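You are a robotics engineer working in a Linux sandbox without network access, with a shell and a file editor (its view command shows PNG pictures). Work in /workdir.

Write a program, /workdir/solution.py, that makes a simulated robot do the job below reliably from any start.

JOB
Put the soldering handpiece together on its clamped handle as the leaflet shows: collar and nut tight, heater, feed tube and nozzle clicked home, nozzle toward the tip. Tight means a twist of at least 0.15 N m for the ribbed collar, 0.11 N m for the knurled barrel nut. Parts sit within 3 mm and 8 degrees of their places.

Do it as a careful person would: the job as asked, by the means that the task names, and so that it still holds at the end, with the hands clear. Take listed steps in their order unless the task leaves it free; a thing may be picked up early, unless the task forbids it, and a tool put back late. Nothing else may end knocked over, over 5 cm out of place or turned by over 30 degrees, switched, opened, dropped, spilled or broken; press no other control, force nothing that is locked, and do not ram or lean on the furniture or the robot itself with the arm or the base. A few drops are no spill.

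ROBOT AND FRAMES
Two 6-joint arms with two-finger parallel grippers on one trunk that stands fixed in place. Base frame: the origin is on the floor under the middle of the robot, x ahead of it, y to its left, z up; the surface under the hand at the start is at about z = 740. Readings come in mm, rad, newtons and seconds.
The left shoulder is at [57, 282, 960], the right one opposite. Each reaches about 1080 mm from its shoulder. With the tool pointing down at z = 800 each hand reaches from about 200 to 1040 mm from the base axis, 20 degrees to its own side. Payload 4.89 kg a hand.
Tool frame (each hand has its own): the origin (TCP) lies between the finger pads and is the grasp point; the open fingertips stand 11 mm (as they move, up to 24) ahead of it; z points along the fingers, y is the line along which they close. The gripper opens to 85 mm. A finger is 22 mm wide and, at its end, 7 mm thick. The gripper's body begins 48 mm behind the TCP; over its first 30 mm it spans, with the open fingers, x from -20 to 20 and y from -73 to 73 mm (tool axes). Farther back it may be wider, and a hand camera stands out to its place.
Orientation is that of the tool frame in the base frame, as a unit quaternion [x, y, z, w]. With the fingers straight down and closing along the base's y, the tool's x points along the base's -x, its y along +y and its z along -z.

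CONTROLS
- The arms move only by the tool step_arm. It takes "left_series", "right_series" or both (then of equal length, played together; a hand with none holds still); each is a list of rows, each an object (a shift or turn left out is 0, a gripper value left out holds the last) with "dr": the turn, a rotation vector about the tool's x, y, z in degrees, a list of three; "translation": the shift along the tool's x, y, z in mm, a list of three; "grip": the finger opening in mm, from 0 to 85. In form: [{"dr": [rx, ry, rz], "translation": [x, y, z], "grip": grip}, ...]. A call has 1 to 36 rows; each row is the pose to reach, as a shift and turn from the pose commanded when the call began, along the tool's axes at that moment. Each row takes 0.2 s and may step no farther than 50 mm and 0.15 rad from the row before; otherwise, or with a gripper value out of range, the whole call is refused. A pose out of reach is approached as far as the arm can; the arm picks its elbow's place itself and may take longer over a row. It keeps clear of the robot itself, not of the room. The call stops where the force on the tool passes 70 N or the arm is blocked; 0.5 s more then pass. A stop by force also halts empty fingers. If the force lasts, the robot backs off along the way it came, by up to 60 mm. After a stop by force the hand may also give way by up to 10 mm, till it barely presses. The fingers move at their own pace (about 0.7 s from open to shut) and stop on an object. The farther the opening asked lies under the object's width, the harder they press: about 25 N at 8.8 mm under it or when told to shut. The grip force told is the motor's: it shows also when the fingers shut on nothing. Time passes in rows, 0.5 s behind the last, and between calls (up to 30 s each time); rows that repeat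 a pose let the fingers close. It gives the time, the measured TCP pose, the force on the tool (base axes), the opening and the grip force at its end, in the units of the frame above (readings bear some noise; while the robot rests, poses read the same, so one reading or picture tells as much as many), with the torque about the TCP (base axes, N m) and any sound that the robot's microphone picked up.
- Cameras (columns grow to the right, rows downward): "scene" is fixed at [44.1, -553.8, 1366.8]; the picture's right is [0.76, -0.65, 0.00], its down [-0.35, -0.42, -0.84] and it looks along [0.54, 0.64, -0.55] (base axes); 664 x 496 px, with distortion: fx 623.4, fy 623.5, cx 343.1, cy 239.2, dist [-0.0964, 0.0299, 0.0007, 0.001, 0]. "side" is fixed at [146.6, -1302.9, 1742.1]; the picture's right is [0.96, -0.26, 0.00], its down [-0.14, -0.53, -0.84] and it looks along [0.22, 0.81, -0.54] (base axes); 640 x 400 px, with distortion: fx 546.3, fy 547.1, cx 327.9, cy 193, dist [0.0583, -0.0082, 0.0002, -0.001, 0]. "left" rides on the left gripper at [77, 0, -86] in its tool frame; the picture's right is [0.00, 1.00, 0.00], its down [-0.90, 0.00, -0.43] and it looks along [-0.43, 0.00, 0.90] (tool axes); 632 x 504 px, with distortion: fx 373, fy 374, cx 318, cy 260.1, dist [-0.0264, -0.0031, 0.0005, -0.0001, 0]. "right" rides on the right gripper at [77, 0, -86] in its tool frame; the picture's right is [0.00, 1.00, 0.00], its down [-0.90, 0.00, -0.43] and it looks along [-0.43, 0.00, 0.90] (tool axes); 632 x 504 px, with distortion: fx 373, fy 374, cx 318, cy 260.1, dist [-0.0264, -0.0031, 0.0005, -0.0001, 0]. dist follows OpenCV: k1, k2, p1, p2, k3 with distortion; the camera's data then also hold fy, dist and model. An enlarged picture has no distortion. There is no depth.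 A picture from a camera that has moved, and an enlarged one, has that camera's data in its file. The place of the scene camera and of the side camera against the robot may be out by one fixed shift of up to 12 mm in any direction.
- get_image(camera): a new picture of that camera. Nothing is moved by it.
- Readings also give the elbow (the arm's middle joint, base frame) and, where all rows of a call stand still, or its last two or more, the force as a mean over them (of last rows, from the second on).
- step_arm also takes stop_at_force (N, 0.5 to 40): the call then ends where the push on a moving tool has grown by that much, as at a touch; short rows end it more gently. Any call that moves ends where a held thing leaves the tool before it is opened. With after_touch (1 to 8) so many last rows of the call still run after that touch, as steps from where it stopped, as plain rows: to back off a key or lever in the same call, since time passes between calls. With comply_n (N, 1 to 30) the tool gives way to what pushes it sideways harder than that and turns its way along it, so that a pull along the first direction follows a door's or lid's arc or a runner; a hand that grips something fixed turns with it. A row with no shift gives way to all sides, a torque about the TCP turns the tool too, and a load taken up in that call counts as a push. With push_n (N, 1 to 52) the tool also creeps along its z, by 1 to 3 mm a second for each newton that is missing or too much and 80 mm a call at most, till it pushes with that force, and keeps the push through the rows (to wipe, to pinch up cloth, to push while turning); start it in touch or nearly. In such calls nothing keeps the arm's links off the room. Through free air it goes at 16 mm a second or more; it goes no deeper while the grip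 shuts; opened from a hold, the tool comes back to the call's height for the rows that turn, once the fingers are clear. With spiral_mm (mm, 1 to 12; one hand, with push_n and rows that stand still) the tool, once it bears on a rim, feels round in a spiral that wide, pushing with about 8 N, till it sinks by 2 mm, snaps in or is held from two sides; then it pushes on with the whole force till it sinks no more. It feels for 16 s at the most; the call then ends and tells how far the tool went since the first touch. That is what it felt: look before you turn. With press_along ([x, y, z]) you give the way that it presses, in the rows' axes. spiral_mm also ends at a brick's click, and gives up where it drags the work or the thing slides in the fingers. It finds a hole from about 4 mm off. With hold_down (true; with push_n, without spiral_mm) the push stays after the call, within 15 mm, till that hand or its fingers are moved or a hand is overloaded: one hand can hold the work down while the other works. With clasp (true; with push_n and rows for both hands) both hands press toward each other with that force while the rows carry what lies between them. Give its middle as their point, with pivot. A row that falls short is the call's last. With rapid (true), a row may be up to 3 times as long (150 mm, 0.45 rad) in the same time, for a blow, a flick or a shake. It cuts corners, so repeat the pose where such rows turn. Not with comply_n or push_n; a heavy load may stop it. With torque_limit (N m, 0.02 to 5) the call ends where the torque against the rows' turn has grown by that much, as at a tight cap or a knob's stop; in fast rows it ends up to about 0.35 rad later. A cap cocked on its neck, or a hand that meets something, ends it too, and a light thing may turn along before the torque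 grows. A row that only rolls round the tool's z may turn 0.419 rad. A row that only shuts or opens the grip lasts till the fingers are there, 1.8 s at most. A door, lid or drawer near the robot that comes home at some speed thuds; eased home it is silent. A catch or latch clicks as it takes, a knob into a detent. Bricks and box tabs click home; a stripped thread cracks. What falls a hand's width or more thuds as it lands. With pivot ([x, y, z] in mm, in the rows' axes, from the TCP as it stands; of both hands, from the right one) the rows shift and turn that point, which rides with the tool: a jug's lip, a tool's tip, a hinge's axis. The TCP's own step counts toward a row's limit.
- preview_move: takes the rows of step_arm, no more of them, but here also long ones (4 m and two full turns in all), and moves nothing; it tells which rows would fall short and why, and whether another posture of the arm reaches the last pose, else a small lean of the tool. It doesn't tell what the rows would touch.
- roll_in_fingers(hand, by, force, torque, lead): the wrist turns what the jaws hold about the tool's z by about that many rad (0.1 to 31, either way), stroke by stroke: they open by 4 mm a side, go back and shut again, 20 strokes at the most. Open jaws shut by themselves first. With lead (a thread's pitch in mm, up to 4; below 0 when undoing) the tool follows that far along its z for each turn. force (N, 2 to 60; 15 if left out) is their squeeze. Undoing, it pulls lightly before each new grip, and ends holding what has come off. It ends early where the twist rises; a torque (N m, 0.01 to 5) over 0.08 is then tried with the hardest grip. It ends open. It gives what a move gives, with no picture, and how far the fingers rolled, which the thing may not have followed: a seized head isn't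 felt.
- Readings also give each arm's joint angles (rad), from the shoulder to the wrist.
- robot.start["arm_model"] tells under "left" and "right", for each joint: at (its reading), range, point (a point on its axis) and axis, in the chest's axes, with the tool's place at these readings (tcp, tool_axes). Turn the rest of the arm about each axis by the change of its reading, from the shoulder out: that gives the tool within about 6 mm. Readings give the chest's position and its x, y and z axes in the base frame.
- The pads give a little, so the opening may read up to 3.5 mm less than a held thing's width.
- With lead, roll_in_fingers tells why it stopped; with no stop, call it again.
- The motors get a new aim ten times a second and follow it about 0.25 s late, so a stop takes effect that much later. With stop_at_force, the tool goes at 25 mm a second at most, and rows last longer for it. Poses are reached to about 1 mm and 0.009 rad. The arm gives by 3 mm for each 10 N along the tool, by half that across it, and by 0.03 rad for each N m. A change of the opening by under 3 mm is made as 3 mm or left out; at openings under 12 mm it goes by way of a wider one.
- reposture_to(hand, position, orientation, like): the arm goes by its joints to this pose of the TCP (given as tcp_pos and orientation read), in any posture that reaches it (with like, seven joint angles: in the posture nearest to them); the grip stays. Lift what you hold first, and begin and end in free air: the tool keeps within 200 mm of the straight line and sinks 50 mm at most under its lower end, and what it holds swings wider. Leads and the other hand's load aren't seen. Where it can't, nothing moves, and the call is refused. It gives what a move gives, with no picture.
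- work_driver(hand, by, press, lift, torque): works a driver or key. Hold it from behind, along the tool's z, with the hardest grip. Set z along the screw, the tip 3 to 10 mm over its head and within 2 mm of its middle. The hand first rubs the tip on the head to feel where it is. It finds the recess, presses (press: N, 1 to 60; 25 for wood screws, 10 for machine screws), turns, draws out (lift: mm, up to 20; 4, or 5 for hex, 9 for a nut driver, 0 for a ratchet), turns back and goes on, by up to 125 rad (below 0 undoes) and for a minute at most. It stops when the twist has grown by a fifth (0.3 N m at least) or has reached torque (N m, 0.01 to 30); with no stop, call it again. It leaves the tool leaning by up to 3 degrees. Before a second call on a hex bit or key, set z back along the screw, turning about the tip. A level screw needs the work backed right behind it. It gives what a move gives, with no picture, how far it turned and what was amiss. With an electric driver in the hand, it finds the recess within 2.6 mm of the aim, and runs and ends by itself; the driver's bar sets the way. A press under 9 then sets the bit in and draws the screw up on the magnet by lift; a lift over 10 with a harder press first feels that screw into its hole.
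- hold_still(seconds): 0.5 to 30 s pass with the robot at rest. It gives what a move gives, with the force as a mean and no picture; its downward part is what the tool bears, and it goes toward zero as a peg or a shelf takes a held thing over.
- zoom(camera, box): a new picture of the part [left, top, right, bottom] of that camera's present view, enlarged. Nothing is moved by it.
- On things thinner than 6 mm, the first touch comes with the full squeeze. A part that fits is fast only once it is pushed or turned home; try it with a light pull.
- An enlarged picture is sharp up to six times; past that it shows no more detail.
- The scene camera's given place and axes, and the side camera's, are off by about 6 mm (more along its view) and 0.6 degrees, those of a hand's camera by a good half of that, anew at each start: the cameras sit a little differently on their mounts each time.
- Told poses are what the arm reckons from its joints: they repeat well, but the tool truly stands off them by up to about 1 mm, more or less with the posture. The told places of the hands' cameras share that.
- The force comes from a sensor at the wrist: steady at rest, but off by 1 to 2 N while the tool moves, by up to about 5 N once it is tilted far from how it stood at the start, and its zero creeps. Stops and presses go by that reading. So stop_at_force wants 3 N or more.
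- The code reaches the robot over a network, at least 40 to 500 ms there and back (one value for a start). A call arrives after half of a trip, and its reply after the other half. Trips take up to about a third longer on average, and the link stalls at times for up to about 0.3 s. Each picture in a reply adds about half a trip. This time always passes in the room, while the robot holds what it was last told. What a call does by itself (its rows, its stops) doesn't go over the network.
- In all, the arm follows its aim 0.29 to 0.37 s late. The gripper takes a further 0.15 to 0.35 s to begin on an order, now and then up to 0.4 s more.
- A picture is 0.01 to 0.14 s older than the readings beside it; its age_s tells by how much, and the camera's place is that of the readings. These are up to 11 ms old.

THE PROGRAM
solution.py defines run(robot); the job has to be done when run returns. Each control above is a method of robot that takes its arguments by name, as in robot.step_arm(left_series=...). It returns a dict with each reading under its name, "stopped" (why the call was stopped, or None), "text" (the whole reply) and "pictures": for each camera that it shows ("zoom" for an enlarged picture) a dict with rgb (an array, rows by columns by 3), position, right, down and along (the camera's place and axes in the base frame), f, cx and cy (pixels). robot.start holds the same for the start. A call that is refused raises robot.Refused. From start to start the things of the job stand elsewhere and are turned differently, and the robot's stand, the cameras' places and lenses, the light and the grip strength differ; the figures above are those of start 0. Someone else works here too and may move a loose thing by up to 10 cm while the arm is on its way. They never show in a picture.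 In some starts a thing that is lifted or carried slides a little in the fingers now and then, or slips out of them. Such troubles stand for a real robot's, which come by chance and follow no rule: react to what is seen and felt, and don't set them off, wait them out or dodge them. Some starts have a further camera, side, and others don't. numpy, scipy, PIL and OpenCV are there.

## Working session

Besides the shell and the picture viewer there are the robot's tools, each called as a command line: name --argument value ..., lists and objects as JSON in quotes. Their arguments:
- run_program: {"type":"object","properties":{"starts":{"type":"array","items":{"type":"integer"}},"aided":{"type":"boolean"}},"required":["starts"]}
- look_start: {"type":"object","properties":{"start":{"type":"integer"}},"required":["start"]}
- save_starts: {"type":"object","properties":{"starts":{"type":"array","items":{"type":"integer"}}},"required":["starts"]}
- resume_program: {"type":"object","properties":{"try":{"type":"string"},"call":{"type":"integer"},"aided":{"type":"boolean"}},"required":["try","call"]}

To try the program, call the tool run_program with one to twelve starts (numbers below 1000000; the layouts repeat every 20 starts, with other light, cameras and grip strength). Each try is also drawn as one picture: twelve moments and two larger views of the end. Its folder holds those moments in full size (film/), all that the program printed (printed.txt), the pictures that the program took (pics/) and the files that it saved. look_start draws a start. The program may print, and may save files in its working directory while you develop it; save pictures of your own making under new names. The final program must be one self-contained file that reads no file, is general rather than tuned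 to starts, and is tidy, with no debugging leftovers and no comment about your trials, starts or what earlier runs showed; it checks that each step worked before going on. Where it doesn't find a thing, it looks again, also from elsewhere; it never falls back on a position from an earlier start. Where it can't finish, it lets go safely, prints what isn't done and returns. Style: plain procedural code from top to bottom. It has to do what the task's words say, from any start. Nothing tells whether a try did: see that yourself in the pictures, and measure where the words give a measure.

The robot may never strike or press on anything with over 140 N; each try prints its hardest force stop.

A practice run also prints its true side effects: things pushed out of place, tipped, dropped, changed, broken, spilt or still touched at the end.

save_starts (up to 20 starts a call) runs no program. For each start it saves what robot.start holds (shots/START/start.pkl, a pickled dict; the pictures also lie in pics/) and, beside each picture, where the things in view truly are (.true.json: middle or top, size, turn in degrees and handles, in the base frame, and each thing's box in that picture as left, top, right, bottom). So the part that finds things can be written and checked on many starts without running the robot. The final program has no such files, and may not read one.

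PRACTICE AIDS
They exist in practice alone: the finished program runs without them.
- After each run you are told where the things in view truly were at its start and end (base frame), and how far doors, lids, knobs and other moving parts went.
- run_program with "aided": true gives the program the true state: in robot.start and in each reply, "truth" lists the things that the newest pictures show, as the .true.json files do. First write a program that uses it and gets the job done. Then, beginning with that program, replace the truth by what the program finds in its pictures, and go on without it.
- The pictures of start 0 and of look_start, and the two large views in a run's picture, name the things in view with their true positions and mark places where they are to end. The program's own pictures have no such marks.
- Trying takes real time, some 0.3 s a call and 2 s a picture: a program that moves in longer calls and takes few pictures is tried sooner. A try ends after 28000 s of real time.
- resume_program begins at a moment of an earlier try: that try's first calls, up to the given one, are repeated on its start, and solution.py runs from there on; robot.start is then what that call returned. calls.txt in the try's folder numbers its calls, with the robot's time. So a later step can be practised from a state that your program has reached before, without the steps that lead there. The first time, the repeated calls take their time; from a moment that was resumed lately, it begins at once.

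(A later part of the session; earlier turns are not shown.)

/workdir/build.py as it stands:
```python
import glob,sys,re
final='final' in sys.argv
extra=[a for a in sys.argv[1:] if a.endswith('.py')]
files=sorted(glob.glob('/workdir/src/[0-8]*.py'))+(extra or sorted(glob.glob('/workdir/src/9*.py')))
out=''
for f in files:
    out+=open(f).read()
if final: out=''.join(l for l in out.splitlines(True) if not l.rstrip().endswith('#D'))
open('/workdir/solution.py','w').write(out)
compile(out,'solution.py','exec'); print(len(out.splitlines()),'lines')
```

```bash
cd /workdir && cat src/70_handling.py src/90_main.py
```

```text
# ---------------------------------------------------------------- taking and setting down

def resting(T, x):
    """A frame moved over the table and turned about the vertical."""
    return frame(T[:3, 3] + (x[0], x[1], 0)) @ turn('z', x[2]) @ frame(R=T[:3, :3])


def confirm(name, hand):
    """Looks at a loose part from close by and notes where it is, or forgets it where it has gone."""
    at = job['things'][name]
    view = look(hand, apply(at, middle(name)), max(60, 2.6 * middle(name)[2]))
    sight = (view, BODIES[name], lambda x: inv(view['eye']) @ resting(at, x), in_view(view, [name]))
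    turned = PARTS[name].get('keyed') or abs(at[2, 2]) < 0.98
    x = likeliest([sight], [(0, 0, yaw) for yaw in (range(-21, 22, 2) if turned else [0])], 12)
    x, (score,) = locate([sight], x, (6, 6, 2 if turned else 0.01), 12)
    show_sights('pick', [sight], x); print('confirm', name, '%.2f' % score, x)  #D
    if score < 0.5:
        del job['things'][name]
        raise Trouble(f'the {name} is no longer where it was')
    job['things'][name] = resting(at, x)


def take(name, way, maps):
    """Shuts the fingers on a part, and notes its frame in the tool's."""
    hand, grasp, (low, high, width) = way['hand'], way['grasp'], PARTS[name]['hold']
    park(other(hand))
    at = job['things'][name] = way['start']
    ready = grasp @ shift(z=-STANDOFF)
    top = job['table'] + 225 if on_guide(name, at) else apply(at, skin(name))[:, 2].max()
    rise = max(0, top + 12 - apply(at @ ready, gripper_skin(13))[:, 2].min())
    travel(hand, shift(z=rise) @ at @ ready, grip=way['open_to_take'])
    if not on_guide(name, at):
        confirm(name, hand)
        at = job['things'][name]
    room = clearance(maps, at @ grasp, width)
    if not room:
        raise Trouble(f'the {name} lies a little elsewhere than planned')
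    move(hand, shift(z=rise + 3) @ at @ ready, grip=room[1])
    if not feel(hand, (0, 0, -rise - 3), 5, pace=4):
        feel(hand, STANDOFF * job['aim'][hand][:3, 2], 5, pace=4)
    if tool(hand)[2, 3] > (at @ grasp)[2, 3] + 2.5:
        job['bumps'] += [apply(tool(hand), (0, side * (opening(hand) / 2 + 6), fingertip(opening(hand)))) for side in (-1, 1)]
        del job['things'][name]
        raise Trouble(f'the fingers met something beside the {name}')
    held = inv(tool(hand)) @ job['things'].pop(name)
    if not width - 3.6 < set_fingers(hand, 0) < width + 2:
        set_fingers(hand, room[1] + 3)
        raise Trouble(f'the fingers missed the {name}')
    # The pads centre the part between them and square it up.
    centre, axis = apply(held, (0, 0, (low + high) / 2)), held[:3, 2]
    squared = Rotation.from_rotvec(np.cross(axis, axis * (1, 0, 1))).as_matrix()
    job.update(held=(name, hand, frame(centre * (1, 0, 1), squared) @ frame(-centre) @ held), origin=at)


def release(width):
    """Opens the fingers that hold a part and takes them clear."""
    hand, job['held'] = job['held'][1], None
    set_fingers(hand, width)
    move(hand, job['aim'][hand] @ shift(z=-STANDOFF), pace=7)
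    rise_clear(hand)


def rise_clear(hand):
    """Lifts a hand straight up, slowly at first, till it is over everything."""
    move(hand, shift(z=20) @ job['aim'][hand], pace=7)
    move(hand, at_height(job['aim'][hand], max(job['aim'][hand][2, 3], job['table'] + 275)))


def set_down(goal, width):
    """Carries the held part to a place on the mat and lets go of it once it touches."""
    name, hand, held = job['held']
    travel(hand, shift(z=22) @ goal @ inv(held), below=30)
    feel(hand, (0, 0, -18), 3, pace=3) or feel(hand, (0, 0, -9), 3, pace=1)
    job['things'][name] = goal
    release(width)


# ---------------------------------------------------------------- bringing a part onto the handle

def watch(hand, point, subjects, workers, maps, rank=0):
    """Brings a hand's camera to where it sees the subjects near a point well, clear of the other hand's poses."""
    ahead, theirs = facing(hand, point), heading(point - camera(other(hand), workers[0])[:3, 3])
    about = dict({n: job['things'][n] for n in job['things'] if n not in job['loose']}, **subjects)
    choices = []
    for azimuth, distance in itertools.product(ahead + np.arange(-70, 71, 10), (270, 350)):
        T = viewpoint(hand, point, azimuth, 12, distance)
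        cost = posture(maps, hand, T, workers)
        if cost is None or not clearance(maps, T, 71):
            continue
        into = inv(camera(hand, T))
        for name, U in subjects.items():
            hiders = [(BODIES[n], into @ V) for n, V in about.items() if n != name]
            hiders.append((shroud(opening(other(hand))), into @ workers[0]))
            counts = [(np.linalg.norm(apply(U, outline(BODIES[name], into @ U, h, 1.5)[:, :3]) - point, axis=1) < 22).sum()
                      for h in (hiders, ())]
            cost += 3 * (1 - counts[0] / max(counts[1], 1)) ** 2
        # How a keyed part is turned shows best along the way it points.
        name, U = next(iter(subjects.items()))
        cost += 2.5 * PARTS[name].get('keyed', 0) * math.sin(math.radians(azimuth - heading(U[:3, 0]))) ** 4
        apart = abs(wrap(2 * (azimuth - theirs))) / 2
        choices.append((cost + ((apart - 60) / 35) ** 2 + ((azimuth - ahead) / 55) ** 2 + (distance - 270) / 40, T))
    if not choices:
        raise Trouble('there is no room to look from the side')
    T = sorted(choices, key=lambda c: c[0])[rank % len(choices)][1]
    print('watch', hand, 'ahead %.0f theirs %.0f azimuth %.0f' % (ahead, theirs, heading(camera(hand, T)[:3, 2])), np.sort([c[0] for c in choices])[:5], len(choices))  #D
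    if np.linalg.norm((T - job['aim'][hand])[:3, 3]) > 40:
        travel(hand, T @ shift(z=-60), grip=85, within=50)
    move(hand, T, within=20)


def seek_in_fingers(sights, x, part):
    """Searches how the held part has slid, spun and swivelled between the pads; gives its frame."""
    name, hand, _ = job['held']
    axes, ticks = tool(hand)[:3, :3], np.arange(-10, 10.1, 0.5)
    shifts = np.stack(np.meshgrid(ticks, ticks[16:-16], ticks), -1).reshape(9, -1, 3) @ axes.T

    def tried(guess, cost):
        scores = [slider(view, body, place(x), 12, hiders)(shifts @ view['eye'][:3, :3])
                  for view, body, place, hiders in sights(guess)[::2]]
        total = np.maximum(scores, 0.35).sum(0) - 0.025 * np.linalg.norm(shifts, axis=2) - cost
        return total.max(), frame(shifts.reshape(-1, 3)[total.argmax()]) @ guess

    spins = range(-24, 25, 2) if PARTS[name].get('keyed') else [0]
    for last in (False, True):
        part = max((tried(part @ turn('z', a), 0.003 * abs(a)) for a in spins), key=lambda t: t[0])[1]
        if not last:
            pads = frame(apply(part, (0, 0, np.mean(PARTS[name]['hold'][:2]))), axes)
            part = max((tried(pads @ turn('y', a) @ inv(pads) @ part, 0.06 * (a != 0) + 0.004 * abs(a))
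                        for a in range(-30, 31, 2)), key=lambda t: t[0])[1]
    return part


def gauge(onto, mouth, first):
    """Measures the held part and the mouth that takes it with both cameras; gives their frames.

    It builds on what was measured last, and searches afresh at first and where the pictures don't bear that out."""
    name, hand, held = job['held']
    guide = job['things'][onto] @ frame(mouth)
    spot = (guide + tool(hand) @ held)[:3, 3] / 2 + (0, 0, 3)
    views = [look(h, spot, 75 if first else 56) for h in (hand, other(hand))]
    own, around = views[0], [(in_view(view), in_view(view, [onto])) for view in views]
    pickle.dump((onto, mouth, first, job['held'], job['things'], job['read'][hand + '_gripper_width']), open('g%03d.pkl' % own['n'], 'wb'))  #D

    def sights(part):
        """In x: the part's and the mouth's motions, and how far the side camera is out."""
        found = []
        for share, (view, (everything, others)) in enumerate(zip(views, around)):
            into = inv(view['eye'])
            fingers = [(own['fingers'], into @ own['tool'])] * share
            found += [(view, BODIES[name], lambda x, into=into, share=share:
                       into @ frame(share * x[12:]) @ part @ nudge(x[:6]), fingers + everything),
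                      (view, BODIES[onto], lambda x, into=into, share=share:
                       into @ frame(share * x[12:]) @ guide @ nudge(x[6:12]) @ inv(frame(mouth)),
                       fingers + [(BODIES[name], into @ part)] + others)]
        return found

    spin = [1 if PARTS.get(n, {}).get('keyed') else 0.01 for n in (name, onto)]
    part = own['tool'] @ held
    for wide in (False, True)[first:]:
        start = prior = np.zeros(15) if wide or job['gauged'] is None else job['gauged']
        slack, room = 0.4 if prior.any() else 1.5, 0.3 if wide else 0.1
        spread = (room, room, room, 0.3, 0.3, spin[0], slack, slack, 0.6, 0.4, 0.4, spin[1], slack, slack, slack)
        if not prior.any():
            start, _ = locate(sights(part)[1::2], prior, spread, 5)
        if wide:
            part = seek_in_fingers(sights, start, part)
        x = fit(sights(part), start, spread, prior=prior, reaches=(6, 4, 2.5, 2)[wide:])
        scores = [agreement(view, body, place(x), hiders) for view, body, place, hiders in sights(part)]
        D = inv(own['tool']) @ part @ nudge(x[:6]); print('gauge', name, 'wide' if wide else '', np.array(scores), 'slid', (D - held)[:3, 3], rotvec(D @ inv(held)), x[6:9], x[12:])  #D
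        if scores[0] > 0.5 and scores[2] > 0.35 and max(scores[1], scores[3]) > 0.55:
            break
    show_sights('gauge', sights(part), x)  #D
    if scores[0] < 0.42 or max(scores[1], scores[3]) < 0.45:
        raise Trouble(f'the {name} and its place are not seen clearly')
    job.update(held=(name, hand, inv(own['tool']) @ part @ nudge(x[:6])), gauged=np.r_[np.zeros(6), x[6:]])
    return part @ nudge(x[:6]), guide @ nudge(x[6:12])


def align(goal, onto, mouth, within, first):
    """Brings the held part in line 4 mm over a mouth; gives the mouth's height."""
    name, hand, _ = job['held']
    tries = 0
    for k in range(8):
        part, guide = gauge(onto, mouth, first and k == 0)
        wanted = frame(guide[:3, 3] + (0, 0, 4), goal[:3, :3])
        if not PARTS[name].get('keyed'):
            wanted = wanted @ turn('z', rotvec(inv(wanted) @ part)[2])
        off, tilts = (part - wanted)[:3, 3], rotvec(inv(wanted) @ part)
        print('align', name, 'off', off, 'tilts', tilts)  #D
        aside = math.hypot(*off[:2])
        if aside < within + 0.04 * k and abs(off[2]) < 2.5 and np.all(np.abs(tilts) < np.array([0.7, 0.7, 1.5]) + 0.05 * k):
            break
        tries = 1 if aside > 1.4 or abs(off[2]) > 2.5 or np.abs(tilts).max() > 2 else tries + 1
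        error = inv(part) @ wanted
        aim = part @ nudge(np.r_[error[:3, 3], rotvec(error)] / tries) @ inv(part) @ job['aim'][hand]
        move(hand, shift(1.5, 1.5, 2) @ aim, aim, pace=12)
    return guide[2, 3]


def height_of_held():
    _, hand, held = job['held']
    return (tool(hand) @ held)[2, 3]


def thread_on(goal, maps, rank):
    """Brings the held part over the handle and down through each mouth on its way."""
    name, hand, held = job['held']
    for k, (onto, mouth, within) in enumerate(PARTS[name]['mouths']):
        spot = apply(job['things'][onto], mouth)
        over = frame(spot + (0, 0, 4), goal[:3, :3])
        if k == 0:
            travel(hand, shift(z=14) @ over @ inv(held), below=45)
        elif feel(hand, (0, 0, over[2, 3] - height_of_held()), 4, pace=4):
            raise Trouble(f'the {name} caught on its way down')
        poses = [T @ inv(job['held'][2]) for T in (over, shift(z=14) @ over, goal)]
        watch(other(hand), spot, {name: over, onto: job['things'][onto]}, poses, maps, rank)
        job['gauged'] = None
        for force in (7, 9, 11, None):
            if force is None:
                raise Trouble(f'the {name} does not enter')
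            rim = align(goal, onto, mouth, within, first=k == 0 and force == 7)
            hover = job['aim'][hand]
            touched = feel(hand, (0, 0, rim - 12 - height_of_held()), force, pace=1)
            print('enter', name, touched, 'depth %.1f' % (rim - height_of_held()))  #D
            if not touched or height_of_held() < goal[2, 3] + SNAP_REACH:
                break
            move(hand, hover, pace=5)


def lower(goal):
    """Lets the held part down its guide to the goal, turning it ever farther to and fro where it catches."""
    name, hand, held = job['held']
    beyond, start = 4 if over_seat(name, goal) < 4 else 0, job['aim'][hand]
    for twist in (0, 3, -3, 6, -6, 9, -9, 12, -12)[:9 if name == 'bracket' else 3]:
        if twist:
            move(hand, at_height(start @ held @ turn('z', twist) @ inv(held), job['aim'][hand][2, 3] + 2))
        if job['read'][hand + '_contact_force'][2] < 5 or twist:
            feel(hand, (0, 0, goal[2, 3] - height_of_held() - beyond), 6 if twist else 4, pace=2)
        print('sunk', name, '%.1f' % (height_of_held() - goal[2, 3]))  #D
        if height_of_held() - goal[2, 3] < (SNAP_REACH if PARTS[name].get('clicks') else 2.4):
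            return
    raise Trouble(f'the {name} caught on its way down')


def click_home():
    """Presses the held part down till its click has been heard, or till it withstands a light pull."""
    name, hand, held = job['held']
    for force in (18 if name in job['clicked'] else 25, 33):
        for _ in range(2):
            # The click itself draws the part on, which may end the first push early.
            if job['read'][hand + '_contact_force'][2] < 8:
                feel(hand, (0, 0, -max(0, over_seat(name, tool(hand) @ held)) - force / 2.7), force, pace=0.5)
        print('pressed', name, '%.1f' % over_seat(name, tool(hand) @ held), job['clicked'])  #D
        play(hand, [shift(z=0.3 * max(0, job['read'][hand + '_contact_force'][2])) @ job['aim'][hand]] * 2)
        if name not in job['clicked'] and over_seat(name, tool(hand) @ held) < 1 and feel(hand, (0, 0, 4), 3, pace=0.4):
            feel(hand, (0, 0, -8), 15, pace=0.5)
            job['clicked'].add(name)
        if name in job['clicked']:
            return


def examine(name, hand, expected):
    """Looks at a part on the handle; gives its agreement, and its frame there, measured against the handle."""
    H, keyed = job['things']['handle'], PARTS[name].get('keyed')
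    top = apply(expected, 2 * middle(name))
    view = look(hand, (top + apply(H, (0, 0, 100))) / 2, max(70, top[2] - H[2, 3] - 75))
    into, hiders = inv(view['eye']), in_view(view, [name, 'handle'])
    base = (view, HANDLE, lambda x: into @ frame(x) @ H, hiders + [(BODIES[name], into @ expected)])
    x, _ = locate([base], np.zeros(3), (1.5, 1.5, 1.5), 4)
    trued = into @ frame(x)
    sight = (view, BODIES[name], lambda y: trued @ expected @ nudge(y), in_view(dict(view, eye=inv(trued)), [name]))
    y = likeliest([sight], [(0, 0, 0, 0, 0, spin) for spin in (range(-12, 13, 3) if keyed else [0])], 8)
    y, (score,) = locate([sight], y, (0.4, 0.4, 6, 1, 1, 3 if keyed else 0.01), 8)
    show('exam', view, [(HANDLE, base[2](x), base[3]), (BODIES[name], sight[2](y), sight[3])]); print('examine', name, '%.2f' % score, x, y, 'over %.1f' % over_seat(name, expected @ nudge(y)))  #D
    return score, expected @ nudge(y)


# ---------------------------------------------------------------- the job

def inspect(name, hand, spin=0):
    """Looks from the side for a part at its seat, then higher up its guide, and notes its place or forgets it."""
    expected = shift(z=PARTS[name].get('thread', 0) / 2) @ seat(name) @ turn('z', spin)
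    job['things'].pop(name, None)
    for rank, lift in ((0, 0), (2, 0), (2, 15), (2, 30)):
        if lift == 0:
            watch(hand, apply(expected, middle(name)), {name: expected}, [job['aim'][other(hand)]], relief(), rank)
        score, T = examine(name, hand, shift(z=lift) @ expected)
        if score > 0.5 and on_guide(name, T):
            job['things'][name] = T
            return


def askew(name, T):
    """How far a part at T is turned from the way that it has to point."""
    return rotvec(inv(seat(name)) @ T)[2] if PARTS[name].get('keyed') else 0.0


def sits(name):
    """Whether a part was last seen at its place, and has clicked where it has to."""
    T = job['things'].get(name)
    return (T is not None and on_guide(name, T) and over_seat(name, T) < 2.4 and abs(askew(name, T)) < 5.5
            and (name in job['clicked'] or not PARTS[name].get('clicks')))


def seek(name):
    """Finds a part that has gone missing, on the handle or on the bench."""
    inspect(name, 'right')
    if name not in job['things']:
        for hand in HANDS:
            park(hand)
        survey([name])
    if name not in job['things']:
        raise Trouble(f'the {name} is not to be seen')


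def fit_held(goal, maps):
    """Brings the held part down its guide to the goal, trying again with other views of it."""
    for rank in (0, 2, 4):
        try:
            thread_on(goal, maps, rank)
            return lower(goal)
        except Trouble as trouble:
            if not job['held'] or rank == 4:
                raise
            print(f'Setback: {trouble}.')
            rise_clear(job['held'][1])
            park(other(job['held'][1]))


def carry(name):
    """Takes a part to its seat, or first to a place from which it can be taken there."""
    at, maps = job['things'][name], relief(name)
    way = plan_fitting(name, at, maps) or plan_staging(name, at, maps)
    job['bumps'] = []
    if not way:
        del job['things'][name]
        raise Trouble(f'there is no room to take the {name}')
    hand, goal = way['hand'], way['goal']
    print('way', name, 'fit' if on_guide(name, goal) else 'stage', way['hand'], '%.1f' % way['cost'], 'slant %.0f %.0f' % (slant(way['start'] @ way['grasp']), slant(way['goal'] @ way['grasp'])), inv(way['grasp'])[:3, 3], way['open_to_take'], way['open_to_leave'], 'over %.0f spin %.0f' % (over_seat(name, goal), askew(name, goal)))  #D
    take(name, way, maps)
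    if not on_guide(name, at):
        move(hand, shift(z=20) @ job['aim'][hand], pace=7)
    elif feel(hand, (0, 0, 80), 8, pace=2):
        # It withstands the pull, so it is fast already.
        feel(hand, (0, 0, -6), 10, pace=1)
        job['clicked'].add(name)
        release(way['open_to_take'])
        return inspect(name, other(hand), askew(name, at))
    if not on_guide(name, goal):
        return set_down(goal, way['open_to_leave'])
    job['clicked'].discard(name)
    fit_held(goal, maps)
    if PARTS[name].get('clicks') and abs(askew(name, goal)) < 1:
        click_home()
    release(way['open_to_leave'])
    inspect(name, other(hand), askew(name, goal))


def tighten(name):
    """Screws a part down from above till the twist rises to half as much again as is asked; tells whether it is tight."""
    H, width = job['things']['handle'], PARTS[name]['hold'][2]
    highest = max(apply(T, skin(n))[:, 2].max() for n, T in job['things'].items() if n not in job['loose'])
    height = max(seat(name)[2, 3] + 8 + fingertip(width), highest + 2.8 + PALM)
    poses = {hand: stance((*H[:2, 3], height), facing(hand, H[:3, 3])) for hand in HANDS}
    hand = min(HANDS, key=lambda h: links(h, poses[h])[1])
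    park(other(hand))
    travel(hand, shift(z=60) @ poses[hand], grip=width + 12)
    if feel(hand, (0, 0, -60), 5, pace=4) and tool(hand)[2, 3] > height + 2:
        del job['things'][name]
        raise Trouble(f'the fingers do not get round the {name}')
    tight = False
    for _ in range(5):
        reply = act('roll_in_fingers', hand=hand, by=12.5, torque=1.5 * PARTS[name]['twist'], lead=0.2)
        resume_aim(hand)
        move(hand, poses[hand])
        tight = 'torque' in (reply['stopped'] or '') and reply['fingers rolled'] < 0.3
        if tight:
            break
    rise_clear(hand)
    inspect(name, other(hand))
    return tight and name in job['things'] and abs((job['things'][name] - seat(name))[2, 3]) < 2.2


def free_hands():
    """After a setback: lays down on the mat what is still held, and takes both hands out of the way."""
    for _ in range(3):
        try:
            if job['held']:
                name, hand, _ = job['held']
                rise_clear(hand)
                park(other(hand))
                set_down(on_free_patch(name, job['origin'], relief()), PARTS[name]['hold'][2] + 14)
            for hand in HANDS:
                rise_clear(hand)
                park(hand)
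            return
        except Trouble as trouble:
            print(f'Setback: {trouble}.')


def install(name):
    """Gets one part to its place and makes it fast, going over it again after a setback."""
    idle = 0
    for _ in range(10):
        job['origin'] = None
        try:
            if name not in job['things']:
                seek(name)
            if not sits(name):
                carry(name)
            snap('carried_' + name)  #D
            if sits(name) and ('twist' not in PARTS[name] or tighten(name)):
                job['things'][name] = seat(name)
                job['loose'].remove(name)
                snap('done_' + name)  #D
                return
        except Trouble as trouble:
            print(f'Setback: {trouble}.')
            free_hands()
            snap('setback_' + name)  #D
        idle = idle + 1 if job['origin'] is None else 0
        if idle == 4:
            break
    raise Trouble(f'the {name} could not be fitted')


def get_bearings():
    """Finds the handle, trues both hand cameras on it, and finds the parts."""
    for hand in HANDS:
        park(hand)
    job['things']['handle'], found = find_handle(), []
    for hand in HANDS:
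        park(other(hand))
        job['things']['handle'] = calibrate(hand)
        found.append(job['things']['handle'][:3, 3].copy())
    job['things']['handle'][:3, 3] = np.mean(found, axis=0)
    job['table'] = job['things']['handle'][2, 3]
    park('right')
    survey(PARTS)


def run(robot):
    take_stock(robot)
    start_log()  #D
    try:
        get_bearings()
        snap('surveyed')  #D
        for name in PARTS:
            install(name)
    except Trouble as trouble:
        print(f'Giving up: {trouble}.')
    free_hands()
    print('Not done: ' + ', '.join(job['loose']) + '.' if job['loose'] else 'The handpiece is assembled.')
```

```bash
cd /workdir && python3 build.py tmp/x5.py && tail -5 solution.py && df -h /workdir | tail -1 && du -sh runs && ls runs | tail -30
```

```text
1545 lines
                record['close'][name] = [v['n'] for v in look_round(np.array(t['centre']) + rng.normal(0, 1.5, 3), 110)]
        except Trouble as trouble:
            print(f'Setback: {name} {trouble}.')
        pickle.dump(record, open('record.pkl', 'wb'))
    free_hands()
/dev/vda        252G  5.3G   76G   7% /
3.7G	runs
016_start31
016_start32
016_start34
016_start35
016_start36
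017_start40
017_start41
017_start42
017_start43
017_start44
017_start45
017_start46
017_start47
017_start48
017_start49
017_start50
017_start52
018_start53
018_start54
018_start55
018_start56
018_start57
018_start58
018_start59
018_start61
018_start62
018_start63
018_start68
018_start72
tmp
```

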